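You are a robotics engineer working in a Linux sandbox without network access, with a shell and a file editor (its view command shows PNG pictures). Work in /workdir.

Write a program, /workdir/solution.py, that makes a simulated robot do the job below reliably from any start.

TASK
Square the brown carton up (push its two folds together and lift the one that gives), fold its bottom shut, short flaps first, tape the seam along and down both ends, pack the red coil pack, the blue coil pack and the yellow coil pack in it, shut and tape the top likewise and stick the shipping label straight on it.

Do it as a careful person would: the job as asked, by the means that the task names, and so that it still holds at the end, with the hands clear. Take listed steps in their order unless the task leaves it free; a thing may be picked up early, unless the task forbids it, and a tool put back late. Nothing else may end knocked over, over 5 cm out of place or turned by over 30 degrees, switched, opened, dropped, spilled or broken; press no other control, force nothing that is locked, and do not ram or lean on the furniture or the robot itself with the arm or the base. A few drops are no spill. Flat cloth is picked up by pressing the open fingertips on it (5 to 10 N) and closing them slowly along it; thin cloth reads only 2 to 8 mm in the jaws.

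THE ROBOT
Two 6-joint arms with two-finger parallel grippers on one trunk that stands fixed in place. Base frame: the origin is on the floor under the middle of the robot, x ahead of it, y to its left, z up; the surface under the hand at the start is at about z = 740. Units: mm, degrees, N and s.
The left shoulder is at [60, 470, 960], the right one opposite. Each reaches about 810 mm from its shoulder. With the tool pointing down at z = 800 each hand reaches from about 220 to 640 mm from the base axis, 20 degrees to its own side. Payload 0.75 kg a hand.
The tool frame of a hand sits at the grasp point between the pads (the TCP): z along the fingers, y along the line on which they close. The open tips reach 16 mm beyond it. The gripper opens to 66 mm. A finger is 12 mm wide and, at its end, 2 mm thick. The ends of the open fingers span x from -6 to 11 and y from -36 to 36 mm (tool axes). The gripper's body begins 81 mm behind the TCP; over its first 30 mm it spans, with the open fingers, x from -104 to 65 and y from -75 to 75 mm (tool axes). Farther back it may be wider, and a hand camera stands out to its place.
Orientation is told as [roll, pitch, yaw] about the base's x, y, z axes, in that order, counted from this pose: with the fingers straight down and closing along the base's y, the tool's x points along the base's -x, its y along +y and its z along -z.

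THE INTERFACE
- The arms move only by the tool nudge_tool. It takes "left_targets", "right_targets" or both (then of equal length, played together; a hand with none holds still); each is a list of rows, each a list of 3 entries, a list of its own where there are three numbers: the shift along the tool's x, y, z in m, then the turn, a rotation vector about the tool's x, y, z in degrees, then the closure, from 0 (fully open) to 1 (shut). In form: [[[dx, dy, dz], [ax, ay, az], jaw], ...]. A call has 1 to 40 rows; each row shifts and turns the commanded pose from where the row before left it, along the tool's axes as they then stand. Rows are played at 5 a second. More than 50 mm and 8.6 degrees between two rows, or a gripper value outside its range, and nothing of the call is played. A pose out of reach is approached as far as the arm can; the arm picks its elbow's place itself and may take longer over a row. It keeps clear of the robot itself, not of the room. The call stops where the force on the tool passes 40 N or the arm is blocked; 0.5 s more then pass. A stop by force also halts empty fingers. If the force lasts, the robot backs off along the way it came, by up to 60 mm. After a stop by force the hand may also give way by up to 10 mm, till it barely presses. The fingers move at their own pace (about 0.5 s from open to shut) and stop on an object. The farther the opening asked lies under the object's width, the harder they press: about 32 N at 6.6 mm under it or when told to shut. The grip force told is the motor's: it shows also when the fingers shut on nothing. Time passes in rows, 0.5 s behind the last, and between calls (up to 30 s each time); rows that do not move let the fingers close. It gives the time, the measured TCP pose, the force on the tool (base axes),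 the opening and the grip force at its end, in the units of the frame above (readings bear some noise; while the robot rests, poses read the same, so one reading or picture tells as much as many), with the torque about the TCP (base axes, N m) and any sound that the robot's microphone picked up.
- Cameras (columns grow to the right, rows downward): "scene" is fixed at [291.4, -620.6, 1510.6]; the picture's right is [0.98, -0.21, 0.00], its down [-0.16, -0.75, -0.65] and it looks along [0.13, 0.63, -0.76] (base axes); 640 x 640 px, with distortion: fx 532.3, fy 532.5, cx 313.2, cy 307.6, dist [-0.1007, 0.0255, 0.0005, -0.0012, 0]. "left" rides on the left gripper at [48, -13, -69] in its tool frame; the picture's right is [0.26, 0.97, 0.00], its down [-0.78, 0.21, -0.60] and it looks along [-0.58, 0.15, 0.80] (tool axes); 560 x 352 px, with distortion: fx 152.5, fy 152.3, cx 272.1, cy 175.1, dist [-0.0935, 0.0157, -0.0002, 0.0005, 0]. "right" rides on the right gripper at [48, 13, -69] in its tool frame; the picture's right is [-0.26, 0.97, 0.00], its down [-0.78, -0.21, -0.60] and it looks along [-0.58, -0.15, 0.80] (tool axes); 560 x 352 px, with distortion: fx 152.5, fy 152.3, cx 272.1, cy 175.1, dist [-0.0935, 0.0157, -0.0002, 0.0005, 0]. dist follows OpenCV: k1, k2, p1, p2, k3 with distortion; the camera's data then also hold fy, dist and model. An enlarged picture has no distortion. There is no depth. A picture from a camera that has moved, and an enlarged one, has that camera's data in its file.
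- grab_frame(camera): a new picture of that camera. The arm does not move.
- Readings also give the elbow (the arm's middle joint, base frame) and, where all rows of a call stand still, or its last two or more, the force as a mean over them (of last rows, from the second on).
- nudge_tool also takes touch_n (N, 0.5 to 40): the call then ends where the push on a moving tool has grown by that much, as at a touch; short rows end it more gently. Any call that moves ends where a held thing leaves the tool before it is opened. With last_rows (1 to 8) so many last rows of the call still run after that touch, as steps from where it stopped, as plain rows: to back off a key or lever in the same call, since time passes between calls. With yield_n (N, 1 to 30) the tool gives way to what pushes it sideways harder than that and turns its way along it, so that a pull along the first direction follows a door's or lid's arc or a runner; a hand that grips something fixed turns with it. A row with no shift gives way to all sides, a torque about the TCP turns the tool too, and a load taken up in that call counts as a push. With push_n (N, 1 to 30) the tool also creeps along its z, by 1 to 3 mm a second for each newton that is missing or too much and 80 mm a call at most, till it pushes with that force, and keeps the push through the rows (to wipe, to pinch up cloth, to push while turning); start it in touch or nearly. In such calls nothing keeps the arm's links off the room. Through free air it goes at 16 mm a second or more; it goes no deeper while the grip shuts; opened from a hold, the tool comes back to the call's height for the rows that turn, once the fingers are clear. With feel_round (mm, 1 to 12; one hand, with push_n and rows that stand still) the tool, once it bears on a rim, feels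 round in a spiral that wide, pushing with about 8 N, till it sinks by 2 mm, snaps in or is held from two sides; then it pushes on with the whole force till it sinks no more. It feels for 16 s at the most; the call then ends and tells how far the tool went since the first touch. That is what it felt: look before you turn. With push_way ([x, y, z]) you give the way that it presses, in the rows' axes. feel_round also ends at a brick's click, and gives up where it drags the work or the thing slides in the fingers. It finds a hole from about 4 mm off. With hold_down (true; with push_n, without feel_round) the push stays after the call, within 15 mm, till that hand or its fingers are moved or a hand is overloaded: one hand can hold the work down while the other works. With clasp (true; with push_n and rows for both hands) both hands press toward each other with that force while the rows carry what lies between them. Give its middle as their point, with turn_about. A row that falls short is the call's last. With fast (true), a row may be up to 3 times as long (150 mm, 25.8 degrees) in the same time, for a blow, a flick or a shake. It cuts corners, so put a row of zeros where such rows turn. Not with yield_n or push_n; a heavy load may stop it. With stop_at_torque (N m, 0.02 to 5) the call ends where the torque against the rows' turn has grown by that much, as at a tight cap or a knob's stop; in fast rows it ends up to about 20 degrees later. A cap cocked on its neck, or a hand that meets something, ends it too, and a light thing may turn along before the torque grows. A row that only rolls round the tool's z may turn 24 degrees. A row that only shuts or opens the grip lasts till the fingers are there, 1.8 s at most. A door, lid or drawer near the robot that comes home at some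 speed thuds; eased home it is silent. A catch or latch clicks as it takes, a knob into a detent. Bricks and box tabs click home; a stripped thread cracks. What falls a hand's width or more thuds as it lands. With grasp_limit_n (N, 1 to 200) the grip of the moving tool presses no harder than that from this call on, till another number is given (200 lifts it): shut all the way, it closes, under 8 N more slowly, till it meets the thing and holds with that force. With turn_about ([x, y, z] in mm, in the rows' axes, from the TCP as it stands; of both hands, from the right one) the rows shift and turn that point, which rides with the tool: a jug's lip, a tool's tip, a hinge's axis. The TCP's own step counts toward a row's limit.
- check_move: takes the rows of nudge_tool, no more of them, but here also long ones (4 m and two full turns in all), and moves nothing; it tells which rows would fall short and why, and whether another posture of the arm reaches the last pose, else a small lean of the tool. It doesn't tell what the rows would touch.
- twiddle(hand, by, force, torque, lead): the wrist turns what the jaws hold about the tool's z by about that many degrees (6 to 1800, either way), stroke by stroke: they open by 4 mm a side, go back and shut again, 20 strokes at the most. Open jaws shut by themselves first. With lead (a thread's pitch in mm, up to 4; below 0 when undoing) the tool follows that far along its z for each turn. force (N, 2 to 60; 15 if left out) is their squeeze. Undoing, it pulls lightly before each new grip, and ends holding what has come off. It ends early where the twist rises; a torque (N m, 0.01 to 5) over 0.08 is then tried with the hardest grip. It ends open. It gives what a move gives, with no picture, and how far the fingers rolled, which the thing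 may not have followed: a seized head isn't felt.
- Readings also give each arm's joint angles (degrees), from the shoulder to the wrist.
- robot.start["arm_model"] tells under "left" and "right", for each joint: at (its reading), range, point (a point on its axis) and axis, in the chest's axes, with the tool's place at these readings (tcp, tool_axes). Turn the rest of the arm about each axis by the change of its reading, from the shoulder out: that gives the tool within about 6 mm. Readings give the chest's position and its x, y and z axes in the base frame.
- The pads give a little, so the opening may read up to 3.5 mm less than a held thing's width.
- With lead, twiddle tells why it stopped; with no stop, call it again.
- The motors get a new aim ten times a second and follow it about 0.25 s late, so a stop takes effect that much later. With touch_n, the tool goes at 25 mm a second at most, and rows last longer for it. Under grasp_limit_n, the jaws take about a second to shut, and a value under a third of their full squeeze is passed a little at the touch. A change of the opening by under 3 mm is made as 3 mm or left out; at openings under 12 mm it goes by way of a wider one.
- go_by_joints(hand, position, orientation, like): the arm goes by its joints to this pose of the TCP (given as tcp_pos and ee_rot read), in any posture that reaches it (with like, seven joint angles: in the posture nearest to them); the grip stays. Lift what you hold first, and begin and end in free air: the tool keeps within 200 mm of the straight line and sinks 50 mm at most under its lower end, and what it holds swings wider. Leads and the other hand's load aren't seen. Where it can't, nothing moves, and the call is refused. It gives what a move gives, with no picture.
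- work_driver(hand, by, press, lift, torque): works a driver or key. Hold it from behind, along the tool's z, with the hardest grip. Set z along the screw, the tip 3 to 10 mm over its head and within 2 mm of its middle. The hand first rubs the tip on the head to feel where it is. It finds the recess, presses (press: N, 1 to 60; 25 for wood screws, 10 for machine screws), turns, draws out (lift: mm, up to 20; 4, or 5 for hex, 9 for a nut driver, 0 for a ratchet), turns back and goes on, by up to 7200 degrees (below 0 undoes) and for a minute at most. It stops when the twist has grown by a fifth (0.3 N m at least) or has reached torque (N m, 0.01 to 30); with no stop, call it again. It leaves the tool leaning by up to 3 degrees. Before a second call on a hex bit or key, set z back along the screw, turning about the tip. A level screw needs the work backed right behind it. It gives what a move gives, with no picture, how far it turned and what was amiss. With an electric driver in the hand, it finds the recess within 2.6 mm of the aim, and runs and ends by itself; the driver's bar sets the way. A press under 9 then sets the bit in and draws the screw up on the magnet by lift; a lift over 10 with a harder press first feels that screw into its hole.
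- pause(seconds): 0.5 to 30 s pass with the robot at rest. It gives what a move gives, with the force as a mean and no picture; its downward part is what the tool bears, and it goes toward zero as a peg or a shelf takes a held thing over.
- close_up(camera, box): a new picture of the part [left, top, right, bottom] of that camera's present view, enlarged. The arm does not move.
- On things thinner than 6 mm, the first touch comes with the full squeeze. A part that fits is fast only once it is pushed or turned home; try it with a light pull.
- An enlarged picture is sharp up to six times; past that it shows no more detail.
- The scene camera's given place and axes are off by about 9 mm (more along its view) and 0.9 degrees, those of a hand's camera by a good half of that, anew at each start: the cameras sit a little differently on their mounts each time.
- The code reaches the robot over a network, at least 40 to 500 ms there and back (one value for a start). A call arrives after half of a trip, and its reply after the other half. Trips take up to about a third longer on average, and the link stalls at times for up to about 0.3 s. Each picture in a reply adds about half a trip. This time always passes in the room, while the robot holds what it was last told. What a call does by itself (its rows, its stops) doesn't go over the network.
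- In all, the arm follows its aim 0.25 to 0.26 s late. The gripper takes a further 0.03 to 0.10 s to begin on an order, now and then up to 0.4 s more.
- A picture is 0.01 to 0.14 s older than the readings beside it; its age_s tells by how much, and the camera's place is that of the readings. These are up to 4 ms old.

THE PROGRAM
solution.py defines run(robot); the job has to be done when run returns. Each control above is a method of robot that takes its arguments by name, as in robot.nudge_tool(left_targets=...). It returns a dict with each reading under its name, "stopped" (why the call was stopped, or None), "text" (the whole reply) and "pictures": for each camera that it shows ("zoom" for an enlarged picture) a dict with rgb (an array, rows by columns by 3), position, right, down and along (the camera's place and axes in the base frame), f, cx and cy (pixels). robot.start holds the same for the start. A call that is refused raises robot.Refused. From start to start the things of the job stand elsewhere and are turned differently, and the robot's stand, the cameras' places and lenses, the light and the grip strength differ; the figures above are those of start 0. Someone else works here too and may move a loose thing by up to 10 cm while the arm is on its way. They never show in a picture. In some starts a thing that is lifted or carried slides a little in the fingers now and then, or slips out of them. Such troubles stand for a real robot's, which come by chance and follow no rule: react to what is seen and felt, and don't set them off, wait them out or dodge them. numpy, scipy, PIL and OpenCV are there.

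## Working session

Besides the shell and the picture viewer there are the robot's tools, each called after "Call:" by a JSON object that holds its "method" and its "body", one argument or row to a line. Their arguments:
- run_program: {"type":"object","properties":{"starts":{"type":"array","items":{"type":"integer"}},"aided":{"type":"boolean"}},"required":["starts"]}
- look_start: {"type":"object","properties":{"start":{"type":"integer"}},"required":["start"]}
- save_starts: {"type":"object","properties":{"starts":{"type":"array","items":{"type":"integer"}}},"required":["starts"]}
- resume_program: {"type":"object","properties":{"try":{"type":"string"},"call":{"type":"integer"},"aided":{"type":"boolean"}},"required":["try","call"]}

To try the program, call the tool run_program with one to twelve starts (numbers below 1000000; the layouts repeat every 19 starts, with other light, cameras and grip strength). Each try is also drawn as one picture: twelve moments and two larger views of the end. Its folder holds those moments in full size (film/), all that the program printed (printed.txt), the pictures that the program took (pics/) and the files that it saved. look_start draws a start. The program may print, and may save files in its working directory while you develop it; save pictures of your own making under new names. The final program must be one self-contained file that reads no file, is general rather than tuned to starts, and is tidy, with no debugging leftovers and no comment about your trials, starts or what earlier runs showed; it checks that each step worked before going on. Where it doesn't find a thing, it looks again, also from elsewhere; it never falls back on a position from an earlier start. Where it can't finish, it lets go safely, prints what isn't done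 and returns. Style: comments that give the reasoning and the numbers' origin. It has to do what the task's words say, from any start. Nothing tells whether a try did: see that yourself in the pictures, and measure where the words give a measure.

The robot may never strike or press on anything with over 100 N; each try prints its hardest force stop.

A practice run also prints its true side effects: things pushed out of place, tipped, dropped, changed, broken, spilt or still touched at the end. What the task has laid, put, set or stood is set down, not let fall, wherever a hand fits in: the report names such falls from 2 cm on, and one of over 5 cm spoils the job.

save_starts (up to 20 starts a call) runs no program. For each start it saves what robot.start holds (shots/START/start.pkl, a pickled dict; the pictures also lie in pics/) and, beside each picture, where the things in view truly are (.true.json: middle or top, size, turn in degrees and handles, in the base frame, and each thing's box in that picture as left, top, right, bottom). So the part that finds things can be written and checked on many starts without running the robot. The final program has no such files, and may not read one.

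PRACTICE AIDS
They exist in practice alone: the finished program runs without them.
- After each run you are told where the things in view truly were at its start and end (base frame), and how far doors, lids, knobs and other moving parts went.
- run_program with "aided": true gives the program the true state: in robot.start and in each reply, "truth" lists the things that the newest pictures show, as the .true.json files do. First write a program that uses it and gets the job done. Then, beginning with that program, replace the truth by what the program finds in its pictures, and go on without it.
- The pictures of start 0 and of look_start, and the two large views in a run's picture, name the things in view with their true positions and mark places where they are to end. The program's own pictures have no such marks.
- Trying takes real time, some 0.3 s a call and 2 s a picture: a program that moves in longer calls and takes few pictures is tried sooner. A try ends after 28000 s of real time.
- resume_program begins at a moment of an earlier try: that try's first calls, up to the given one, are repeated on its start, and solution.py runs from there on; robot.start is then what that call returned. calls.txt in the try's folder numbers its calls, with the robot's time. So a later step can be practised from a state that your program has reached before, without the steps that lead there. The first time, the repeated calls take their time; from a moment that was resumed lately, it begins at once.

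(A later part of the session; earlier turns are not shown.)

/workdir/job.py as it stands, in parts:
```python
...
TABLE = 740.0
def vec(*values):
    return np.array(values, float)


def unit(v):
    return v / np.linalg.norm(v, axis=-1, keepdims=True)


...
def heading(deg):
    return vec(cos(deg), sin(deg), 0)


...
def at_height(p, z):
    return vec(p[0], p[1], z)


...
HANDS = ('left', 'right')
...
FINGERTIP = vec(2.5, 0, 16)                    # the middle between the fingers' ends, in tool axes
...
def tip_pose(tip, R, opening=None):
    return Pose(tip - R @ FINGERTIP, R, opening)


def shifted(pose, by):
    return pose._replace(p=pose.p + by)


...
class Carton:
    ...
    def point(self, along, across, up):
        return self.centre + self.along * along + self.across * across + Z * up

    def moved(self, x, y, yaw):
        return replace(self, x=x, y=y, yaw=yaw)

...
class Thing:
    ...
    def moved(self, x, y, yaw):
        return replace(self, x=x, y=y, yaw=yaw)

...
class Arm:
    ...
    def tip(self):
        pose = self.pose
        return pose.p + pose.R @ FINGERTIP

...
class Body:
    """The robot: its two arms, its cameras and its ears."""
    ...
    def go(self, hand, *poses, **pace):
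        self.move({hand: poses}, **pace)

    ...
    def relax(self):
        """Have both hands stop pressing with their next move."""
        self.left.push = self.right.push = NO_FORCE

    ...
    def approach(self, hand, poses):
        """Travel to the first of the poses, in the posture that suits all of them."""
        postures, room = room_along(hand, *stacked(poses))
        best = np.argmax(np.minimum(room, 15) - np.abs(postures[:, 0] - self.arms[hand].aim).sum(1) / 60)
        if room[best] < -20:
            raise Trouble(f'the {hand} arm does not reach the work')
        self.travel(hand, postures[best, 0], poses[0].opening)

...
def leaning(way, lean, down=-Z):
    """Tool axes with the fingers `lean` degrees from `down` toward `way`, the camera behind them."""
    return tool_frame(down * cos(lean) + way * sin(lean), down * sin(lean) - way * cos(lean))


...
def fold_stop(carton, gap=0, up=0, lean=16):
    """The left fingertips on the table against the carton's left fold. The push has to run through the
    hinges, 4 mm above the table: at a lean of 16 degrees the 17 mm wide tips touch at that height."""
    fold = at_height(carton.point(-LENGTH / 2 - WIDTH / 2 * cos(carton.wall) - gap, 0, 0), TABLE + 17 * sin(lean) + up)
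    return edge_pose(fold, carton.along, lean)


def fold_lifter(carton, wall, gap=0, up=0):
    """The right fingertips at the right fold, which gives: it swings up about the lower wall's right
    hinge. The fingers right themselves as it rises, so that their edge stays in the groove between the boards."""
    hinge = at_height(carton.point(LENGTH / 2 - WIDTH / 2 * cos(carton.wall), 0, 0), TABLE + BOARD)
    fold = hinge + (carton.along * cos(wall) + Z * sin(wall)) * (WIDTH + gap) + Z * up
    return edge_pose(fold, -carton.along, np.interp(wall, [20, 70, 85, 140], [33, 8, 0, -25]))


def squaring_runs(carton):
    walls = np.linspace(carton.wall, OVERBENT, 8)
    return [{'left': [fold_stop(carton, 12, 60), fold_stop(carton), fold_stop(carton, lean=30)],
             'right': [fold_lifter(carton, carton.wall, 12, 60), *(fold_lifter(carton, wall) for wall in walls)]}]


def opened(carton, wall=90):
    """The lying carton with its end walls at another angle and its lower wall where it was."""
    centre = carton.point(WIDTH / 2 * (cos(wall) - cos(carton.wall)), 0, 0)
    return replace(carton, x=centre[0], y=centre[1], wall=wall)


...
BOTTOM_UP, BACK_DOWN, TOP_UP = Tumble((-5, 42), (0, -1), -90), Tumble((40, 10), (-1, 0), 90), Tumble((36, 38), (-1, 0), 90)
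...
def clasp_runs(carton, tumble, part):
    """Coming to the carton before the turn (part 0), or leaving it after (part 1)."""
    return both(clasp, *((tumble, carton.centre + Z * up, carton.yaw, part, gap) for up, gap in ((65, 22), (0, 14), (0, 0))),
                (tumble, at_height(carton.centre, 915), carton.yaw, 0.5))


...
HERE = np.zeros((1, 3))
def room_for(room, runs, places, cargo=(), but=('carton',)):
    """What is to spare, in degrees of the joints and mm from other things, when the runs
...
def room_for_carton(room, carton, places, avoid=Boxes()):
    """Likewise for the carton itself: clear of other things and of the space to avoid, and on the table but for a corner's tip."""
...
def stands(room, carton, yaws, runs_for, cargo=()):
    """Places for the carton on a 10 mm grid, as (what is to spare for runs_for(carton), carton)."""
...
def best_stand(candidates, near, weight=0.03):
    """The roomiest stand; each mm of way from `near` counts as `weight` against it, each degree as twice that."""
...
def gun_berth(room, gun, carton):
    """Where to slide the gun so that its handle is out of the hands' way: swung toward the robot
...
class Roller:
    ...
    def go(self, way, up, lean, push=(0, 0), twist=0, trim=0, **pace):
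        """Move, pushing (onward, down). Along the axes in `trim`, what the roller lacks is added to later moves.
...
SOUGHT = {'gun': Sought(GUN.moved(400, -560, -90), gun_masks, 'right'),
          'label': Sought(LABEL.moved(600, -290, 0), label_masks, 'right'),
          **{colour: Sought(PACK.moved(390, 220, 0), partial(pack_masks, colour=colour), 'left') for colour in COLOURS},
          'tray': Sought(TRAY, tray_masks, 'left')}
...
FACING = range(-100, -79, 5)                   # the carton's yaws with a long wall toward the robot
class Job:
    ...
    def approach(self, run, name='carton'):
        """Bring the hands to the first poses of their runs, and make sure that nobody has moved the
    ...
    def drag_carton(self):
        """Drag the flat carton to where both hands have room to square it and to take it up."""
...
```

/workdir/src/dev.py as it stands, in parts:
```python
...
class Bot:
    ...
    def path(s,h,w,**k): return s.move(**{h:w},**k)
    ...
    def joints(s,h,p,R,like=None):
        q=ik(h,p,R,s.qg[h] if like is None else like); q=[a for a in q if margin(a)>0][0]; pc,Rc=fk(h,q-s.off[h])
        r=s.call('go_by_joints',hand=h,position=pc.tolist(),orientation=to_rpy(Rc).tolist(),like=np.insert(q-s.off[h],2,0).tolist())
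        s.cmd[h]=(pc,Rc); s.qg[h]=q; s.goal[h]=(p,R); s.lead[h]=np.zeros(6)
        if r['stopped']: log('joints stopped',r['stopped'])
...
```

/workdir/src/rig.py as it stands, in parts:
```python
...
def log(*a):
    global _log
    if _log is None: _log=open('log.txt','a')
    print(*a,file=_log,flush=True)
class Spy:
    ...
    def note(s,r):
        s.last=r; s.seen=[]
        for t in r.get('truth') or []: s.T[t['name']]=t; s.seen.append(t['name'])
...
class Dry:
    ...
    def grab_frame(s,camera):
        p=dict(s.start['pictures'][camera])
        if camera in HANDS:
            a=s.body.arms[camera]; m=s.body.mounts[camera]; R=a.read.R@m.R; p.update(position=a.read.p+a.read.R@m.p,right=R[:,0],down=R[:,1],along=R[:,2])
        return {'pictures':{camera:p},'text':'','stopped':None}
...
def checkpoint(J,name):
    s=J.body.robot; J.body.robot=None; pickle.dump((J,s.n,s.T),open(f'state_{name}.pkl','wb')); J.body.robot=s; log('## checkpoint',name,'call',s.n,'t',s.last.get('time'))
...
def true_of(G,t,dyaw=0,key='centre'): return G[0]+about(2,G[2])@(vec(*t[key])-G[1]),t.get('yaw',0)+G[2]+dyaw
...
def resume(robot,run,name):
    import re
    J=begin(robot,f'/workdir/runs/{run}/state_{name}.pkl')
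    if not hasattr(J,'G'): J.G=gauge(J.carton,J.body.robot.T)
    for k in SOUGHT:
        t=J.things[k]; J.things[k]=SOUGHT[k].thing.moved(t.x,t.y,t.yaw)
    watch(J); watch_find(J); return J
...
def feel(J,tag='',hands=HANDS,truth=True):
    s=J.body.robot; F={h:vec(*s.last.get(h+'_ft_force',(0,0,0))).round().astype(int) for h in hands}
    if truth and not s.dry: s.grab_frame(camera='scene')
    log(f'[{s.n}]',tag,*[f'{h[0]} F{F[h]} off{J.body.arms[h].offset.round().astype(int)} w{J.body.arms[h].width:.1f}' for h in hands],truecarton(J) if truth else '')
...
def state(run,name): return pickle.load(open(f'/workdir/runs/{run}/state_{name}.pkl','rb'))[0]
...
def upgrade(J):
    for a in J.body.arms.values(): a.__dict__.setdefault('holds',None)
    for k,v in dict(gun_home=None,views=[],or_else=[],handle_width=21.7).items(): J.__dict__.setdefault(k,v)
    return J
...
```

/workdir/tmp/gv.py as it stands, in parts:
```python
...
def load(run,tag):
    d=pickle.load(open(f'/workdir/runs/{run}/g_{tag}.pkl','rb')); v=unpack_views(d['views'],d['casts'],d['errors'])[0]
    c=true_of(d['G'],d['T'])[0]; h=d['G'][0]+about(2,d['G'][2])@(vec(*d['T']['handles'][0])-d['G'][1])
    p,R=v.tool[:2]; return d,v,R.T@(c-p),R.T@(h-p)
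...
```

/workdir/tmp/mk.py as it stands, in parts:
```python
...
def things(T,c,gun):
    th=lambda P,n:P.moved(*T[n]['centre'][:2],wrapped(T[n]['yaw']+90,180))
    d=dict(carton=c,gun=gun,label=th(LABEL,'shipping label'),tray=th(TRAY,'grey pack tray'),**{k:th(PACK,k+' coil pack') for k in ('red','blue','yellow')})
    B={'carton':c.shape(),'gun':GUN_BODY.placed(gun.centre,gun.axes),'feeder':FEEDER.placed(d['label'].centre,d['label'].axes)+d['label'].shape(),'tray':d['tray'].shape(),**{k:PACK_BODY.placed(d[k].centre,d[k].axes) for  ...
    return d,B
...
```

Call:
{"method": "resume_program", "body": {
  "try": "085_start0",
  "call": 51,
  "aided": true
}}

```text
start 0: the program ran to its end; ended at 193 s after 24 calls; force stops 1, the hardest at 45 N; side effects: order carton is still touched; picture: runs/086_start0/film.png
truly, at the start (base frame, mm): brown carton middle [365.0, -100.0, 742.0], turned -88.0 degrees; red coil pack middle [360.0, 329.0, 766.0], turned -102.0 degrees; brown carton inside top [320.0, -102.0, 819.0], turned -88.0 degrees; blue coil pack middle [339.0, 244.0, 766.0], turned -105.0 degrees; yellow coil pack middle [318.0, 158.0, 766.0], turned -102.0 degrees; shipping label middle [567.0, -227.0, 815.0], turned -78.0 degrees; grey pack tray middle [339.0, 244.0, 747.0], turned -104.0 degrees; brown carton left wall middle [363.0, -65.0, 749.0], turned to 2.0 degrees (shut 90.0, open 0.0); brown carton left bottom flap middle [279.0, -68.0, 749.0], turned to 0.0 degrees (shut 90.0, open 0.0); brown carton front bottom flap middle [276.0, -103.0, 742.0], turned to 0.0 degrees (shut 90.0, open 0.0); brown carton left top flap middle [448.0, -61.0, 749.0], turned to 0.0 degrees (shut 90.0, open 0.0); brown carton back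 wall middle [370.0, -249.0, 751.0], turned to 178.0 degrees (shut 90.0, open 0.0); brown carton front top flap middle [454.0, -96.0, 742.0], turned to 0.0 degrees (shut 90.0, open 0.0); brown carton back bottom flap middle [282.0, -253.0, 751.0], turned to 0.0 degrees (shut 90.0, open 0.0); brown carton back top flap middle [459.0, -246.0, 751.0], turned to 0.0 degrees (shut 90.0, open 0.0); brown carton right wall middle [372.0, -285.0, 744.0], turned to 2.0 degrees (shut 90.0, open 0.0)
truly, at the end (base frame, mm): brown carton middle [349.0, -121.0, 742.0], turned -88.0 degrees; red coil pack middle [360.0, 329.0, 766.0], turned -102.0 degrees; brown carton inside top [305.0, -123.0, 818.0], turned -88.0 degrees; blue coil pack middle [339.0, 244.0, 766.0], turned -105.0 degrees; yellow coil pack middle [318.0, 158.0, 766.0], turned -102.0 degrees; shipping label middle [567.0, -227.0, 815.0], turned -78.0 degrees; brown carton left wall middle [348.0, -86.0, 748.0], turned to 2.0 degrees (shut 90.0, open 0.0); brown carton right wall middle [355.0, -306.0, 744.0], turned to 2.0 degrees (shut 90.0, open 0.0); brown carton left top flap middle [433.0, -83.0, 748.0], turned to 0.0 degrees (shut 90.0, open 0.0); brown carton left bottom flap middle [263.0, -89.0, 748.0], turned to 0.0 degrees (shut 90.0, open 0.0); brown carton right bottom flap middle [271.0, -309.0, 744.0], turned to 0.0 degrees (shut 90.0, open 0.0); brown carton right top flap middle [440.0, -303.0, 744.0], turned to 0.0 degrees (shut 90.0, open 0.0); brown carton back wall middle [354.0, -271.0, 751.0], turned to 178.0 degrees (shut 90.0, open 0.0); brown carton front top flap middle [438.0, -118.0, 742.0], turned to 0.1 degrees (shut 90.0, open 0.0); brown carton front bottom flap middle [260.0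, -124.0, 742.0], turned to 0.2 degrees (shut 90.0, open 0.0); brown carton back bottom flap middle [265.0, -274.0, 751.0], turned to 0.0 degrees (shut 90.0, open 0.0)
truly, parts that move: brown carton left wall turns from 90 (shut) to 0 (open) degrees: 2 at the start, 2 to 2 on the way, 2 at the end; brown carton left bottom flap turns from 90 (shut) to 0 (open) degrees: 0 at the start, 0 to 0 on the way, 0 at the end; brown carton front bottom flap turns from 90 (shut) to 0 (open) degrees: 0 at the start, 0 to 0.2 on the way, 0.2 at the end; brown carton left top flap turns from 90 (shut) to 0 (open) degrees: 0 at the start, 0 to 0 on the way, 0 at the end; brown carton back wall turns from 90 (shut) to 0 (open) degrees: 178 at the start, 178 to 178 on the way, 178 at the end; brown carton front top flap turns from 90 (shut) to 0 (open) degrees: 0 at the start, 0 to 0.1 on the way, 0.1 at the end; brown carton back bottom flap turns from 90 (shut) to 0 (open) degrees: 0 at the start, 0 to 0 on the way, 0 at the end; brown carton back top flap turns from 90 (shut) to 0 (open) degrees: 0 at the start, 0 to 0 on the way, 0 at the end
```

```bash
cd /workdir && cut -c1-250 runs/086_start0/log.txt; ls runs/086_start0/pics | tail -6
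```

```text
(372.9,-175.4) -88.0 w2 f[0 0 0 0]
[55] 1009 [array([ 46,  36,  95,   0,  50, -46])] l F[ 1 -1  0] off[0 0 1] w66.0 r F[3 3 3] off[-1  2  0] w65.6 
[56] force [ 2. 30.] ['square1720', 'drag_carton1710']
[56] 1009 [array([ 46,  37,  95,   0,  49, -46])] l F[ 2 -1 -1] off[0 0 1] w66.0 r F[-9 -9 28] off[-2  1  2] w65.0 
[57] 1009 [array([ 46,  32, 103,   0,  44, -39])] l F[ 1  0 -1] off[0 0 1] w66.0 r F[16 17 15] off[2 6 2] w64.8 
[58] 1009 [array([ 46,  31, 103,   0,  46, -39])] l F[ 0 -1 -1] off[0 0 1] w66.0 r F[ 3  3 -8] off[-1  0  0] w65.6 
[59] 1009 [array([ 46,  24, 101,   0,  55, -39])] l F[0 0 0] off[0 0 1] w66.0 r F[-1 -2 -8] off[0 1 1] w65.6 
[65] seen (356.5,-194.1) -88.4 w2 f[0 0 0 0] 1.00 d [7. 6.] true [ 356.8 -193.4  746. ] -88.2 rb0 bb0 lb0 Fb0 lt0 Ft0 rt0 bt0 lw2
[71] 1726 [array([ 55,  46,  80,  14,  41, -43]), array([  -7,   27,  130,   53,   43, -145])] l F[-7 11  4] off[-1  0  1] w66.0 r F[-14  -2  16] off[1 1 2] w65.0 
[72] !! ['stopped in row 5 (right hand): the force on the tool passed its limit at 45 N (the readings are from after the stop); the commanded pose is now the measured one']
[72] 1726 [array([ 55,  48,  77,  13,  43, -41]), array([  -7,   26,  130,   53,   42, -144])] l F[  6 -11   1] off[0 0 0] w66.0 r F[-3  1  0] off[0 0 0] w65.6 
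TROUBLE stopped in row 5 (right hand): the force on the tool passed its limit at 45 N (the readings are from after the stop); the commanded pose is now the measured one ['line 1726, in square', 'line 1006, in move', 'line 988, in play', 'line 955, in
097_left.json
097_left.png
098_right.json
098_right.png
099_scene.json
099_scene.png
```

```bash
cd /workdir && for s in 3 7; do echo == $s; grep -v "find\|route" runs/085_start$s/log.txt | cut -c1-170 | head -24; done; grep -h force runs/085_start[37]/log.txt | awk '{print $NF}' | sort | uniq -c
```

```text
== 3
## checkpoint s1 call 37 t None
## checkpoint s2 call 49 t None
[63] seen (391.6,-199.7) -95.1 w3 f[0 0 0 0] 0.97 d [ 2. 20.] true [ 392.3 -200.4  746. ] -94.7 lb0 Fb0 rb0 bb0 rt0 bt0 lt0 lw2
[77] seen (385.9,-217.4) -90.7 w2 f[0 0 0 0] 0.97 d [-4.  3.] true [ 386.4 -217.9  746. ] -90.6 lb0 rb0 Fb0 bb0 rt0 bt0 lt0 lw2
[91] seen (385.2,-218.8) -90.5 w2 f[0 0 0 0] 0.97 d [-5.  1.] true [ 385.9 -219.4  746. ] -90.3 lb0 rb0 Fb0 bb0 rt0 bt0 lw2
[117] seen (391.4,-152.9) -90.3 w85 f[0 0 0 0] 0.99 d [ 6. -9.] true [ 391.1 -153.9  818.5] -90.0 bb0 lb0 rb0 lt0 bt0 rt0 lw85
## checkpoint s3 call 117 t None
[134] seen (333.5,-78.5) -88.9 w86 f[ 2 -2  0  1] 1.00 d [4. 2.] true [335.4 -79.6 866. ] -88.3 lb0 rb0 Fb0 bb0 lt0 rt0 lw86
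[149] seen (333.7,-79.8) -89.5 w89 f[-2 -2 -2  1] 0.94 d [ 0. -1.] true [334.9 -80.1 866. ] -88.5 lb0 rb0 Fb0 bb0 lt0 rt0 lw88
## checkpoint s4 call 149 t None
~ fold  11
[167] seen (331.7,-80.1) -88.4 w89 f[72 76  0  1] 0.97 d [-2. -0.] true [332.9 -81.1 866. ] -88.0 lb76 rb75 Fb0 bb0 lt0 rt0 lw88
## checkpoint s5 call 167 t None
~ fold  10
[201] seen (336.7,-81.7) -87.4 w89 f[85 84 46 26] 0.94 d [ 5. -2.] true [339.4 -82.1 866. ] -87.2 rb88 Fb44 lb87 bb46 lt0 rt0 Ft1 lw89
## checkpoint s6 call 201 t None
[221] seen (348.4,-190.9) -44.2 w100 f[72 -6  9 26] 0.46 d [-16. -22.] true [ 338.8 -206.1  866. ] -34.4 lb86 rb86 Fb44 bb45 lt0 rt0 bt1 lw90
[227] seen (336.5,-205.9) -34.1 w90 f[84 84 28 49] 0.85 d [-28. -37.] true [ 338.8 -206.1  866. ] -34.4 rb86 Fb44 bb45 lb86 rt0 lt0 bt1 lw90
[227] seen (336.5,-205.8) -34.1 w90 f[85 84 43 42] 0.97 d [-28. -37.] true [ 338.8 -206.1  866. ] -34.4 rb86 Fb44 bb45 lb86 rt0 lt0 bt1 lw90
~ tapi 337,-206,-34 0
[284] heard [' snap']
[285] tape [73. -3.] [ 3.  0. -6.] -128,-46F3:r -128,-28F4:r -130,-8:r -96,16:r![-10  -1   1] -50,16:r![11 -2  2] 25,16:rrrrr 85,16:rrr 102,16:r 128,-6F-15:r 128,-46F-17:
[303] seen (337.6,-204.9) -34.2 w89 f[90 90 86 87] 0.87 d [1. 1.] true [ 339.8 -205.1  866. ] -34.4 lb90 rb90 Fb90 bb90 lt0 rt0 Ft0 lw90
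## checkpoint s7 call 303 t None
== 7
## checkpoint s1 call 37 t None
## checkpoint s2 call 49 t None
[63] seen (400.9,-206.8) -85.8 w2 f[0 0 0 0] 0.99 d [11. 13.] true [ 400.5 -207.4  746. ] -86.1 lb0 rb0 Fb0 bb0 rt0 lt0 bt0 lw2
[68] force [ 3. 30.] ['attempt2143', 'square1720']
[77] seen (388.6,-220.1) -83.9 w2 f[0 0 0 0] 0.99 d [-1. -0.] true [ 388.6 -220.5  746. ] -84.0 rb0 lb0 bb0 Fb0 rt0 lt0 lw2
[103] seen (383.6,-143.2) -83.9 w92 f[0 0 0 0] 0.98 d [3. 3.] true [ 383.7 -143.5  819. ] -83.8 bb0 lb0 rb0 Fb0 bt0 rt0 lt0 lw92
## checkpoint s3 call 103 t None
[122] seen (410.7,-133.0) -88.6 w82 f[ 3 -3  1  1] 0.99 d [1. 7.] true [ 411.7 -134.9  866. ] -88.9 lb0 rb0 bb0 Fb0 lt0 rt0 lw82
[139] seen (411.7,-132.9) -89.8 w89 f[-3 -2  1  1] 0.91 d [1. 0.] true [ 411.7 -134.4  866. ] -90.0 lb0 rb0 Fb0 bb0 lt0 rt0 Ft1 lw89
## checkpoint s4 call 139 t None
~ fold  11
[157] seen (411.6,-133.2) -90.0 w90 f[73 81  1  1] 0.95 d [-0. -0.] true [ 411.2 -134.4  866. ] -89.7 lb76 rb75 Fb0 bb0 lt0 rt0 Ft2 lw89
## checkpoint s5 call 157 t None
~ fold  11
[189] seen (412.4,-135.4) -89.3 w89 f[89 91 42 44] 0.97 d [ 1. -2.] true [ 413.2 -137.3  866. ] -89.2 lb87 rb87 Fb44 bb46 lt0 rt0 lw90
## checkpoint s6 call 189 t None
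[211] seen (363.9,-180.3) -34.9 w90 f[84 91 44 45] 0.85 d [-0.  1.] true [ 365.4 -180.6  866. ] -35.3 lb86 Fb44 rb86 bb44 lt0 rt0 Ft0 lw90
~ tapi 364,-180,-35 11
[265] heard [' snap']
[266] tape [51. -2.] [ 1.  3. -7.] -146,-46:![  3  -2 -12] -128,-46F3:r -128,-28F4:r -128,-8F4:r -101,16:r -96,16:r -50,16:r 25,16:rrrr![10  2  1] 85,16:rrrr 102,16:r 134
[284] seen (364.2,-180.3) -35.0 w90 f[90 90 88 89] 0.86 d [ 0. -0.] true [ 365.4 -180.6  866. ] -35.3 lb90 rb90 Fb90 bb90 lt0 rt0 Ft0 lw90
## checkpoint s7 call 284 t None
[304] seen (371.0,-185.7) -80.0 w90 f[90 90 88 88] 0.93 d [-1.  0.] true [ 370.9 -186.6  866. ] -80.2 rb90 lb90 Fb90 bb90 lt0 rt0 Ft0 lw90
~ <lam 371,-186,-80 20
      1 'seal1971']
      1 'square1720']
```

```bash
cd /workdir && cat parts/50_room.py; ls shots | tr '\n' ' '; ls runs/*/state_survey.pkl runs/*/state_s[12].pkl
```

```text
# ----------------------------------------------------------------------------- keeping clear

CELL = 10
GRID = np.stack(np.meshgrid(np.arange(120, 1000, CELL), np.arange(-1000, 800, CELL), [TABLE], indexing='ij'), -1)[:, :, 0]
CLUTTER_TOP = TABLE + 160                      # heaps of cloth stand up to 145 high
CLEARANCE = 25                                 # kept on free moves: several times the arm's lag and sag


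def on_grid(values, points):
    cells = np.moveaxis((points[..., :2] - GRID[0, 0, :2]) / CELL, -1, 0)
    return ndimage.map_coordinates(values, cells, order=1, mode='nearest')


def signed_distance(region):
    """Distance from a region of the grid, below 0 within it."""
    if not region.any():
        return np.full(region.shape, 1e3)
    outside, inside = ndimage.distance_transform_edt(~region), ndimage.distance_transform_edt(region)
    return np.where(region, 0.5 - inside, outside - 0.5) * CELL


class Room:
    """What the arms must not meet: the table, the robot, the things of the job by name, and clutter,
    which is whatever else hides the table. Until the table is mapped, all of it counts as cluttered."""

    def __init__(self, scene_camera):
        self.fixed = PLATFORM + block(*scene_camera, (160, 160, 160))
        for shoulder in SHOULDER.values():
            self.fixed += block(*shoulder - Z * 60, (190, 190, 240))
        self.things = {}
        self.from_clutter = np.full(GRID.shape[:2], -1e3)
        self.from_table = np.full(GRID.shape[:2], -1e3)

    def supposing(self, name, thing):
        """The room as it would be with a thing elsewhere."""
        room = copy.copy(self)
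        room.things = {**self.things, name: thing.bulk()}
        return room

    def map_table(self, views):
        green = np.any([view.read(ndimage.binary_erosion(view.mask('table')), GRID) for view in views], 0)
        green = ndimage.binary_opening(green)
        table = cv2.fillConvexPoly(np.zeros(green.shape, np.uint8), cv2.convexHull(cv2.findNonZero(np.uint8(green))), 1) > 0
        # Known things hide a little more than they stand on, and slivers along the edge are no clutter.
        known = sum(self.things.values(), Boxes()).distance(GRID) < 35
        self.from_clutter = signed_distance(ndimage.binary_opening(table & ~green & ~known, iterations=2))
        self.from_table = signed_distance(table)

    def on_bare_table(self, origin, rays):
        """Which lines of sight end well inside the table's edge and pass the other things by. The floor,
        the tape roll and a pack's shaded side all have nearly the carton's colour."""
        ends = origin + rays * (TABLE - origin[2]) / np.minimum(rays[:, 2:], -1e-3)
        others = sum((shape for name, shape in self.things.items() if name != 'carton'), Boxes())
        return (on_grid(self.from_table, ends) < -15) & (others.miss(origin, rays) > 10)

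    def above_table(self, points, but=()):
        """Distance of points from all that stands on or by the table, but the named things."""
        shapes = sum((shape for name, shape in self.things.items() if name not in but), self.fixed)
        aside, above = on_grid(self.from_clutter, points), points[..., 2] - CLUTTER_TOP
        clutter = np.hypot(np.maximum(aside, 0), np.maximum(above, 0)) + np.minimum(np.maximum(aside, above), 0)
        return np.minimum(shapes.distance(points), clutter)

    def distance(self, points, but=()):
        return np.minimum(self.above_table(points, but), points[..., 2] - TABLE)


def find_route(hand, start, goal, tool_balls, distance, sway=2):
    """Postures that lead from start to goal, joined by straight moves of the joints, clear of
    everything by CLEARANCE; near the two ends only by as much as those allow. The upward direction
    in tool axes strays from those at the ends by `sway`, or by more where there is no such way.

    Shortest paths are tried through a net of postures above and between the ends, and only the
    links on such a path are checked.
    """
    ends = np.stack([start, goal])
    end_points, radii = arm_balls(hand, ends, tool_balls)
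    end_room, end_ups = distance(end_points) - radii, forward(hand, ends).R[:, 2]

    def clear(postures):
        points, ups = arm_balls(hand, postures, tool_balls)[0], forward(hand, postures).R[:, 2]
        allowed = (end_room[:, None] - 3 + 0.15 / scatter ** 2 * np.linalg.norm(points - end_points[:, None], axis=-1)).min(0)
        return ((distance(points) - radii >= np.minimum(allowed, CLEARANCE)).all(1) & (points[..., 2].max(1) < 1420)
                & (np.abs(ups - np.clip(ups, end_ups.min(0), end_ups.max(0))).max(1) < sway * scatter))

    raised = [nearest_posture(hand, p + Z * up - R[:, 2] * back, R, q) for q in ends for p, R in [forward(hand, q)[:2]]
              for up, back in ((0, 0), (50, 0), (110, 0), (180, 0), (20, 50), (80, 60))]
    rng = np.random.default_rng(0)
    for scatter in (1, 1.6, 2.4):
        blends = start + rng.random((200, 1)) * (goal - start)
        nodes = np.vstack([raised, blends + rng.normal(vec(0, -8, -5, 0, 0, 0), vec(10, 12, 12, 15, 15, 15) * scatter, (200, 6))])
        # The robot may refuse to pass a straight wrist while other joints move, so that is done between twin postures.
        twins = [np.where(np.arange(6) == 4, bend, nodes[:90]) for bend in (-23, 23) if start[4] * goal[4] < 0]
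        nodes = np.vstack([nodes, *twins])
        nodes = np.vstack([ends, nodes[clear(nodes) & (room_in_joints(nodes) > 3) & (np.abs(nodes[:, 4]) > 22)]])
        gaps = (nodes[:, None] - nodes) * vec(1, 1, 1, 0.6, 0.6, 0.4)
        costs = np.linalg.norm(gaps, axis=-1) + 8
        costs[(np.outer(nodes[:, 4], nodes[:, 4]) < 0) & (np.abs(np.delete(gaps, 4, -1)).max(-1) > 0.1)] = 0
        checked = set()
        for _ in range(400):
            before = dijkstra(costs, indices=0, return_predecessors=True)[1]
            path = [1]
            while path[-1] > 0:
                path.append(before[path[-1]])
            if path[-1] < 0:
                break
            for a, b in zip(path, path[1:]):
                if (a, b) not in checked and not clear(np.linspace(nodes[a], nodes[b], int(costs[a, b] / 2))).all():
                    costs[a, b] = costs[b, a] = 0
                    break
                checked.add((a, b))
            else:
                return nodes[path[::-1]]
    raise Trouble(f'no clear way for the {hand} arm')


def room_along(hand, p, R):
    """For runs of poses (along the last axis but the vector's), each of the two postures and the
    degrees it has to spare: from the joints' limits, and from a straight wrist, which cannot be steered."""
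    postures = inverse(hand, p, R)
    room = np.minimum(room_in_joints(postures), np.abs(postures[..., 4]) - 5).min(-1)
    jumps = np.abs(np.diff(postures, axis=-2)).max((-1, -2), initial=0)
    return postures, np.where(jumps < 130, room, -90)


0 1 10 11 12 13 14 15 16 17 18 19 2 24 25 27 3 33 38 4 43 44 5 52 6 7 71 8 9 runs/068_start14/state_survey.pkl
runs/068_start5/state_survey.pkl
runs/069_start0/state_survey.pkl
runs/069_start1/state_survey.pkl
runs/069_start13/state_survey.pkl
runs/069_start14/state_survey.pkl
runs/069_start15/state_survey.pkl
runs/069_start3/state_survey.pkl
runs/069_start7/state_survey.pkl
runs/069_start8/state_survey.pkl
runs/085_start0/state_s1.pkl
runs/085_start0/state_s2.pkl
runs/085_start1/state_s1.pkl
runs/085_start1/state_s2.pkl
runs/085_start3/state_s1.pkl
runs/085_start3/state_s2.pkl
runs/085_start7/state_s1.pkl
runs/085_start7/state_s2.pkl
```

```bash
cd /workdir && python3 - <<'EOF'
import json,glob
for s in list(range(19))+[19,24,38]:
    T={}
    for f in glob.glob(f'shots/{s}/**/*.true.json',recursive=True):
        d=json.load(open(f))
        for t in (d if isinstance(d,list) else d.get('things',d)): T[t['name']]=t
    def g(n):
        t=T.get(n); return '   -   ' if not t else '%4d %4d %4d'%(t['centre'][0],t['centre'][1],t.get('yaw',0))
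    print('%2d'%s,'|'.join(g(n) for n in('brown carton','grey pack tray','label feeder','red tape gun')))
EOF
```

```text
 0  365 -100  -88| 339  244 -104|   -   |   -   
 1  397  -78 -102| 378  228  -97| 666 -223  -85|   -   
 2  417 -138  -84| 412  174 -106|   -   |   -   
 3    -   | 375  197 -103|   -   |   -   
 4  319  -75  -90| 314  232  -88|   -   |   -   
 5  412 -144  -83| 425  214  -89|   -   |   -   
 6  421  -83  -80| 438  215  -92|   -   |   -   
 7    -   | 399  190  -90|   -   |   -   
 8  436  -61 -108| 439  278  -89| 643 -219  -60|   -   
 9  396  -91 -106| 347  245  -86|   -   |   -   
10    -   | 378  275   94| 575 -274 -111|   -   
11  376 -105  -83| 334  246  -75|   -   |   -   
12  388 -130 -100| 418  214   86| 631 -366  -87|   -   
13  407  -40  -97| 347  239  -94|   -   |   -   
14  472 -173 -104| 465  123  -96| 708 -318  -75|   -   
15  369  -75  -90| 349  240  -90| 609 -285  -90|   -   
16  369  -25  -90| 349  290  -90|   -   |   -   
17  369  -75  -90| 349  240  -90|   -   |   -   
18  369  -25  -90| 349  290  -90|   -   |   -   
19  365 -100  -88| 339  244 -104|   -   |   -   
24  412 -144  -83| 425  214  -89|   -   |   -   
38  365 -100  -88| 339  244 -104|   -   |   -   
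```

```bash
cd /workdir && cat tmp/p2.py | head -30; cat > tmp/sq.py <<'EOF'
import sys; sys.path.insert(0,'/workdir/src')
from rig import *
for run,name in [(f'069_start{s}','survey') for s in (0,1,3,7,8,13,14,15)]+[('068_start5','survey')]:
    try: J=upgrade(state(run,name))
    except Exception as e: print(run,e); continue
    for k in SOUGHT:
        t=J.things[k]; J.things[k]=SOUGHT[k].thing.moved(t.x,t.y,t.yaw)
    c=J.carton; J.note('gun',gun_berth(J.room,J.things['gun'],c))
    def parts(c):
        r=squaring_runs(c)[0]; k=clasp_runs(opened(c),BOTTOM_UP,0)
        return vec(*[room_for(J.room,[{h:x[h]}],HERE)[0] for x in(r,k) for h in HANDS],room_for_carton(J.room,c,HERE)[0]).round().astype(int)
    runs=lambda c:[*squaring_runs(c),clasp_runs(opened(c),BOTTOM_UP,0)]
    cand=stands(J.room,c,FACING,runs); t=best_stand(cand,c)
    best=max(((min(parts(m)),d,m) for d in range(-40,101,10) for m in [c.moved(*c.point(d,0,0)[:2],c.yaw)]),key=lambda e:e[0]-abs(e[1])*.02)
    print(run[4:],f'{c.x:.0f},{c.y:.0f},{c.yaw:.0f}',parts(c),'->',f'{t.x},{t.y},{t.yaw}',parts(t),' along only',best[1],parts(best[2]))
EOF
python3 tmp/sq.py
```

```text
import sys; sys.path.insert(0,'/workdir/src')
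from rig import *
RO=pickle.load(open('/workdir/tmp/rooms.pkl','rb')); O=np.zeros((1,3))
def why(r,run):
    o=[]
    for h,poses in run.items():
        q,rm=room_along(h,*stacked(poses)); k=rm.argmax(); q=q[k]
        J=np.c_[np.minimum(q-JOINT_RANGE[0],JOINT_RANGE[1]-q),q[:,2]-41.25,abs(q[:,4])-5]; i,j=np.unravel_index(J.argmin(),J.shape)
        B=hand_balls(h,66); pts=np.array([p.p+B[:,:3]@p.R.T for p in poses])
        d={n:s.distance(pts)-B[:,3] for n,s in {**r.things,'fixed':r.fixed}.items() if n!='carton'}; n=min(d,key=lambda n:d[n].min()); a,b=np.unravel_index(d[n].argmin(),d[n].shape)
        o.append('%s j%d@%d %3d (%3d) %6s p%d b%2d %3d'%(h[0],j,i,J.min(),rm.max(),n,a,b,d[n].min()))
    return ' | '.join(o)
if __name__=='__main__':
  for s,(r,d) in RO.items():
    c=d['carton']; ly=replace(c,wall=90).moved(*(c.centre-75*c.along)[:2],c.yaw)
    sq={'left':[fold_stop(c,12,60),fold_stop(c),fold_stop(c,lean=30)],'right':[fold_lifter(c,2,12,60)]+[fold_lifter(c,a) for a in range(2,137,19)]}
    print('%2d'%s,'%4d'%c.yaw,why(r,sq),' || ',why(r,clasp_runs(ly,BOTTOM_UP,0)))
start0 373,-176,-88 [ 7 20 21 19 37] -> 350.0,-200.0,-95 [20 22 22 20 24]  along only 20 [22 22 22 17 36]
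start1 383,-148,-101 [ 0 -9 22 22 41] -> 410.0,-190.0,-80 [20 22 22 22 70]  along only 40 [13 15 21 22 33]
start3 416,-158,-113 [-18 -30 -30  22  14] -> 390.0,-220.0,-80 [19 22 22 21 22]  along only 0 [-18 -30 -30  22  14]
start7 416,-195,-90 [-5 14 21 20 63] -> 380.0,-220.0,-80 [19 22 22 20 41]  along only 30 [10 22 21 20 63]
start8 412,-136,-108 [ 11 -30 -12  22  43] -> 350.0,-170.0,-90 [22 22 22 21 38]  along only 50 [-2  0  3 22 39]
start13 403,-115,-97 [  9 -30  16  22  33] -> 390.0,-190.0,-85 [22 22 22 19 18]  along only 60 [17  2 19 22 43]
start14 448,-254,-104 [-30  11 -30  21  45] -> 370.0,-240.0,-80 [18 22 22 18 22]  along only 0 [-30  11 -30  21  45]
start15 372,-153,-90 [-5  9 21 22 59] -> 350.0,-190.0,-95 [21 22 22 21 24]  along only 40 [21 22 22 18 59]Traceback (most recent call last):
  File "/workdir/tmp/sq.py", line 7, in <module>
    t=J.things[k]; J.things[k]=SOUGHT[k].thing.moved(t.x,t.y,t.yaw)
      ^^^^^^^^
AttributeError: 'Job' object has no attribute 'things'
```

```bash
cd /workdir && cat >> src/rig.py <<'EOF'
def spy_moves(J,truth=False):
    mv=job.Body.move
    def move(b,paths,**k):
        try: mv(b,paths,**k)
        finally: feel(J,str(traceback.extract_stack()[-2].lineno),hands=list(paths),truth=truth)
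    job.Body.move=move
def flat_truth(J):
    s=J.body.robot; s.grab_frame(camera='scene'); t=s.T['brown carton']; p,a=true_of(J.G,t)
    return p+heading(a)*75,a
EOF
cat > solution.py <<'EOF'
import sys; sys.path.insert(0,'/workdir/src')
from rig import *
def run(robot):
    J=resume(robot,'085_start1','s2'); b=J.body; c=J.carton
    def presser(c,up,tilt,opening): 
        return tip_pose(at_height(c.point(-30,0,0),TABLE+12+up),leaning(-c.along,tilt),opening)
    b.approach('right',[presser(c,70,0,66),presser(c,0,0,66)])
    sign=1
    for tilt,opening,force in ((0,66,8),(7,66,8),(-7,66,8),(3,66,8),(-3,66,8),(0,30,8),(7,30,8),(0,0,8),(0,66,4)):
        p0,a0=flat_truth(J); c=c.moved(*p0[:2],a0); t=c.moved(*c.point(25*sign,0,0)[:2],c.yaw)
        b.go('right',presser(c,12,tilt,opening),settle=2)
        b.right.push=(-Z*force,FINGERTIP); b.go('right',presser(c,0,tilt,opening),step=4,settle=3); feel(J,'down',['right'],False)
        b.right.push=(unit(t.centre-c.centre)*3-Z*force,FINGERTIP); b.go('right',presser(t,0,tilt,opening),step=6,settle=1); feel(J,'end',['right'],False)
        b.relax(); b.go('right',presser(t,12,tilt,opening),step=3)
        p1,a1=flat_truth(J); log('==',tilt,opening,force,((p1-p0)@c.axes*sign).round(1),round(a1-a0,1))
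        sign=-sign
EOF
```

```text
(no output)
```

Call:
{"method": "resume_program", "body": {
  "try": "085_start1",
  "call": 50,
  "aided": true
}}

```text
start 1: the program crashed; ended at 139 s after 7 calls; force stops 0; side effects: none; picture: runs/087_start1/film.png
truly, at the start (base frame, mm): brown carton middle [397.0, -78.0, 742.0], turned -102.0 degrees; red coil pack middle [388.0, 315.0, 766.0], turned -95.0 degrees; brown carton inside top [354.0, -69.0, 818.0], turned -102.0 degrees; blue coil pack middle [378.0, 228.0, 766.0], turned -98.0 degrees; yellow coil pack middle [367.0, 141.0, 766.0], turned -95.0 degrees; shipping label middle [640.0, -225.0, 815.0], turned -85.0 degrees; brown carton left bottom flap middle [322.0, -26.0, 748.0], turned to 0.0 degrees (shut 90.0, open 0.0); brown carton front bottom flap middle [310.0, -60.0, 742.0], turned to 0.0 degrees (shut 90.0, open 0.0); brown carton left wall middle [405.0, -44.0, 748.0], turned to 2.0 degrees (shut 90.0, open 0.0); brown carton back bottom flap middle [279.0, -206.0, 751.0], turned to 0.0 degrees (shut 90.0, open 0.0); brown carton back wall middle [365.0, -225.0, 751.0], turned to 178.0 degrees (shut 90.0, open 0.0); brown carton left top flap middle [488.0, -62.0, 748.0], turned to 0.0 degrees (shut 90.0, open 0.0); brown carton front top flap middle [484.0, -97.0, 742.0], turned to 0.0 degrees (shut 90.0, open 0.0); brown carton back top flap middle [452.0, -244.0, 751.0], turned to 0.0 degrees (shut 90.0, open 0.0); grey pack tray middle [378.0, 228.0, 747.0], turned -97.0 degrees; label feeder middle [666.0, -223.0, 777.0], turned -85.0 degrees
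truly, at the end (base frame, mm): brown carton middle [395.0, -90.0, 742.0], turned -103.0 degrees; red coil pack middle [388.0, 315.0, 766.0], turned -95.0 degrees; brown carton inside top [352.0, -80.0, 818.0], turned -103.0 degrees; blue coil pack middle [378.0, 228.0, 766.0], turned -98.0 degrees; yellow coil pack middle [367.0, 141.0, 766.0], turned -95.0 degrees; shipping label middle [640.0, -225.0, 815.0], turned -85.0 degrees; brown carton back wall middle [362.0, -236.0, 751.0], turned to 178.0 degrees (shut 90.0, open 0.0); brown carton left wall middle [403.0, -56.0, 748.0], turned to 2.0 degrees (shut 90.0, open 0.0); brown carton front bottom flap middle [309.0, -70.0, 742.0], turned to 0.1 degrees (shut 90.0, open 0.0); brown carton front top flap middle [482.0, -109.0, 742.0], turned to 0.1 degrees (shut 90.0, open 0.0); brown carton left bottom flap middle [320.0, -37.0, 748.0], turned to 0.0 degrees (shut 90.0, open 0.0); brown carton back bottom flap middle [276.0, -217.0, 751.0], turned to 0.0 degrees (shut 90.0, open 0.0); brown carton left top flap middle [486.0, -74.0, 748.0], turned to 0.0 degrees (shut 90.0, open 0.0); brown carton back top flap middle [449.0, -256.0, 751.0], turned to 0.0 degrees (shut 90.0, open 0.0); label feeder middle [666.0, -223.0, 777.0], turned -85.0 degrees; grey pack tray middle [378.0, 228.0, 747.0], turned -97.0 degrees
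truly, parts that move: brown carton left bottom flap turns from 90 (shut) to 0 (open) degrees: 0 at the start, 0 to 0 on the way, 0 at the end; brown carton front bottom flap turns from 90 (shut) to 0 (open) degrees: 0 at the start, 0 to 0.1 on the way, 0.1 at the end; brown carton left wall turns from 90 (shut) to 0 (open) degrees: 2 at the start, 2 to 2 on the way, 2 at the end; brown carton back bottom flap turns from 90 (shut) to 0 (open) degrees: 0 at the start, 0 to 0 on the way, 0 at the end; brown carton back wall turns from 90 (shut) to 0 (open) degrees: 178 at the start, 178 to 178 on the way, 178 at the end; brown carton left top flap turns from 90 (shut) to 0 (open) degrees: 0 at the start, 0 to 0 on the way, 0 at the end; brown carton front top flap turns from 90 (shut) to 0 (open) degrees: 0 at the start, 0 to 0.1 on the way, 0.1 at the end; brown carton back top flap turns from 90 (shut) to 0 (open) degrees: 0 at the start, 0 to 0 on the way, 0 at the end
Traceback (most recent call last):
  File "solution.py", line 15, in run
    p1,a1=flat_truth(J); log('==',tilt,opening,force,((p1-p0)@c.axes*sign).round(1),round(a1-a0,1))
                                                              ^^^^^^
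AttributeError: 'Carton' object has no attribute 'axes'
```

```bash
cd /workdir && cut -c1-250 runs/087*/log.txt; tail -5 runs/087*/printed.txt
```

```text
[54] force [ 1. 32.] ['go1009', 'move1006']
[54] down r F[ 3  5 31] off[-3  1  1] w64.8 
[55] end r F[10 18 15] off[-3 10  1] w65.6 
  File "solution.py", line 15, in run
    p1,a1=flat_truth(J); log('==',tilt,opening,force,((p1-p0)@c.axes*sign).round(1),round(a1-a0,1))
                                                              ^^^^^^
AttributeError: 'Carton' object has no attribute 'axes'
```

```bash
cd /workdir && sed -i 's/((p1-p0)@c.axes\*sign)/((p1-p0)@about(2,c.yaw)*sign)/; s/for tilt,opening,force in .*/for tilt,opening,force in ((0,66,8),(0,66,8),(0,66,5),(0,66,5),(0,66,3),(0,66,3),(7,66,5),(-7,66,5),(0,66,1.5),(0,66,1.5)):/' solution.py
```

```text
(no output)
```

Call:
{"method": "resume_program", "body": {
  "try": "085_start1",
  "call": 50,
  "aided": true
}}

```text
start 1: the program crashed; ended at 144 s after 11 calls; force stops 1, the hardest at 40 N; side effects: order carton back is still touched; picture: runs/088_start1/film.png
truly, at the start (base frame, mm): brown carton middle [397.0, -78.0, 742.0], turned -102.0 degrees; red coil pack middle [388.0, 315.0, 766.0], turned -95.0 degrees; brown carton inside top [354.0, -69.0, 818.0], turned -102.0 degrees; blue coil pack middle [378.0, 228.0, 766.0], turned -98.0 degrees; yellow coil pack middle [367.0, 141.0, 766.0], turned -95.0 degrees; shipping label middle [640.0, -225.0, 815.0], turned -85.0 degrees; brown carton left bottom flap middle [322.0, -26.0, 748.0], turned to 0.0 degrees (shut 90.0, open 0.0); brown carton front bottom flap middle [310.0, -60.0, 742.0], turned to 0.0 degrees (shut 90.0, open 0.0); brown carton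 left wall middle [405.0, -44.0, 748.0], turned to 2.0 degrees (shut 90.0, open 0.0); brown carton back bottom flap middle [279.0, -206.0, 751.0], turned to 0.0 degrees (shut 90.0, open 0.0); brown carton back wall middle [365.0, -225.0, 751.0], turned to 178.0 degrees (shut 90.0, open 0.0); brown carton left top flap middle [488.0, -62.0, 748.0], turned to 0.0 degrees (shut 90.0, open 0.0); brown carton front top flap middle [484.0, -97.0, 742.0], turned to 0.0 degrees (shut 90.0, open 0.0); brown carton back top flap middle [452.0, -244.0, 751.0], turned to 0.0 degrees (shut 90.0, open 0.0); grey pack tray middle [378.0, 228.0, 747.0], turned -97.0 degrees; label feeder middle [666.0, -223.0, 777.0], turned -85.0 degrees
truly, at the end (base frame, mm): brown carton middle [396.0, -90.0, 742.0], turned -103.0 degrees; red coil pack middle [388.0, 315.0, 766.0], turned -95.0 degrees; brown carton inside top [352.0, -80.0, 818.0], turned -103.0 degrees; blue coil pack middle [378.0, 228.0, 766.0], turned -98.0 degrees; yellow coil pack middle [367.0, 141.0, 766.0], turned -95.0 degrees; shipping label middle [640.0, -225.0, 815.0], turned -85.0 degrees; brown carton left wall middle [403.0, -55.0, 748.0], turned to 2.0 degrees (shut 90.0, open 0.0); brown carton front bottom flap middle [309.0, -70.0, 742.0], turned to 0.1 degrees (shut 90.0, open 0.0); brown carton front top flap middle [482.0, -109.0, 742.0], turned to 0.1 degrees (shut 90.0, open 0.0); brown carton back wall middle [363.0, -236.0, 751.0], turned to 178.0 degrees (shut 90.0, open 0.0); brown carton left bottom flap middle [320.0, -37.0, 748.0], turned to 0.0 degrees (shut 90.0, open 0.0); brown carton left top flap middle [486.0, -74.0, 748.0], turned to 0.0 degrees (shut 90.0, open 0.0); brown carton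 back bottom flap middle [276.0, -216.0, 751.0], turned to 0.0 degrees (shut 90.0, open 0.0); brown carton back top flap middle [449.0, -255.0, 751.0], turned to 0.0 degrees (shut 90.0, open 0.0); label feeder middle [666.0, -223.0, 777.0], turned -85.0 degrees; grey pack tray middle [378.0, 228.0, 747.0], turned -97.0 degrees
truly, parts that move: brown carton left bottom flap turns from 90 (shut) to 0 (open) degrees: 0 at the start, 0 to 0 on the way, 0 at the end; brown carton front bottom flap turns from 90 (shut) to 0 (open) degrees: 0 at the start, 0 to 0.1 on the way, 0.1 at the end; brown carton left wall turns from 90 (shut) to 0 (open) degrees: 2 at the start, 2 to 2 on the way, 2 at the end; brown carton back bottom flap turns from 90 (shut) to 0 (open) degrees: 0 at the start, 0 to 0 on the way, 0 at the end; brown carton back wall turns from 90 (shut) to 0 (open) degrees: 178 at the start, 178 to 178 on the way, 178 at the end; brown carton left top flap turns from 90 (shut) to 0 (open) degrees: 0 at the start, 0 to 0 on the way, 0 at the end; brown carton front top flap turns from 90 (shut) to 0 (open) degrees: 0 at the start, 0 to 0.1 on the way, 0.1 at the end; brown carton back top flap turns from 90 (shut) to 0 (open) degrees: 0 at the start, 0 to 0 on the way, 0 at the end
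Traceback (most recent call last):
  File "solution.py", line 13, in run
    b.right.push=(unit(t.centre-c.centre)*3-Z*force,FINGERTIP); b.go('right',presser(t,0,tilt,opening),step=6,settle=1); feel(J,'end',['right'],False)
                                                                ~~~~^^^^^^^^^^^^^^^^^^^^^^^^^^^^^^^^^^^^^^^^^^^^^^^^^^^
  File "/workdir/job.py", line 1009, in go
    self.move({hand: poses}, **pace)
    ~~~~~~~~~^^^^^^^^^^^^^^^^^^^^^^^
  File "/workdir/job.py", line 1006, in move
    self.play({arm: track[1:] + track[-1:] * settle for arm, track in tracks.items()})
    ~~~~~~~~~^^^^^^^^^^^^^^^^^^^^^^^^^^^^^^^^^^^^^^^^^^^^^^^^^^^^^^^^^^^^^^^^^^^^^^^^^
  File "/workdir/job.py", line 988, in play
    self.call('nudge_tool', tracks, **{f'{arm.hand}_targets': rows[arm][first:first + ROWS] for arm in tracks})
    ~~~~~~~~~^^^^^^^^^^^^^^^^^^^^^^^^^^^^^^^^^^^^^^^^^^^^^^^^^^^^^^^^^^^^^^^^^^^^^^^^^^^^^^^^^^^^^^^^^^^^^^^^^^
  File "/workdir/job.py", line 955, in call
    raise Stopped(reply['stopped'] or 'a pose was out of reach')
job.Stopped: stopped in row 3 (right hand): the force on the tool passed its limit at 40 N (the readings are from after the stop); the commanded pose is now the measured one
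```

```bash
cd /workdir && grep -v force runs/088*/log.txt | sed 's/^\[[0-9]*\]//' | paste - - - | cut -c1-250; tail -5 runs/088*/printed.txt
```

```text
 down r F[ 3  5 31] off[-3  1  1] w64.8 	 end r F[10 18 15] off[-3 10  1] w65.6 	== 0 66 8 [12.1 -0.8  0. ] -1.0
 down r F[-13 -14  28] off[-2  0  1] w64.8 		
    self.call('nudge_tool', tracks, **{f'{arm.hand}_targets': rows[arm][first:first + ROWS] for arm in tracks})
    ~~~~~~~~~^^^^^^^^^^^^^^^^^^^^^^^^^^^^^^^^^^^^^^^^^^^^^^^^^^^^^^^^^^^^^^^^^^^^^^^^^^^^^^^^^^^^^^^^^^^^^^^^^^
  File "/workdir/job.py", line 955, in call
    raise Stopped(reply['stopped'] or 'a pose was out of reach')
job.Stopped: stopped in row 3 (right hand): the force on the tool passed its limit at 40 N (the readings are from after the stop); the commanded pose is now the measured one
```

```bash
cd /workdir && cat > solution.py <<'EOF'
import sys; sys.path.insert(0,'/workdir/src')
from rig import *
def run(robot):
    J=resume(robot,'085_start0','s2'); b=J.body
    J.drag_carton(); checkpoint(J,'dragged'); c=J.carton
    J.approach(squaring_runs(c)[0])
    try:
        for gap,lu,ru in ((8,8,8),(8,3,3),(8,1,1),(8,-1,-1),(8,-2,-3),(4,-2,-3),(1,-2,-3),(-2,-2,-3),(-5,-2,-3),(-7,-2,-3),(-10,-2,-3),(-14,-2,-3)):
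            b.move({'left':[fold_stop(c,gap,lu)],'right':[fold_lifter(c,c.wall,gap,ru)]},step=3 if lu<8 else 10,settle=1)
            s=b.robot.last
            feel(J,f'{gap} {ru}',truth=False); log('     ',b.right.joints.round(2),b.right.tip.round(1),b.left.tip.round(1))
    except Trouble as e: log(e); log(b.robot.last['text'][:900])
    b.move({h:[shifted(a.goal,Z*50)] for h,a in b.arms.items()},settle=2); feel(J,'up')
EOF
```

```text
(no output)
```

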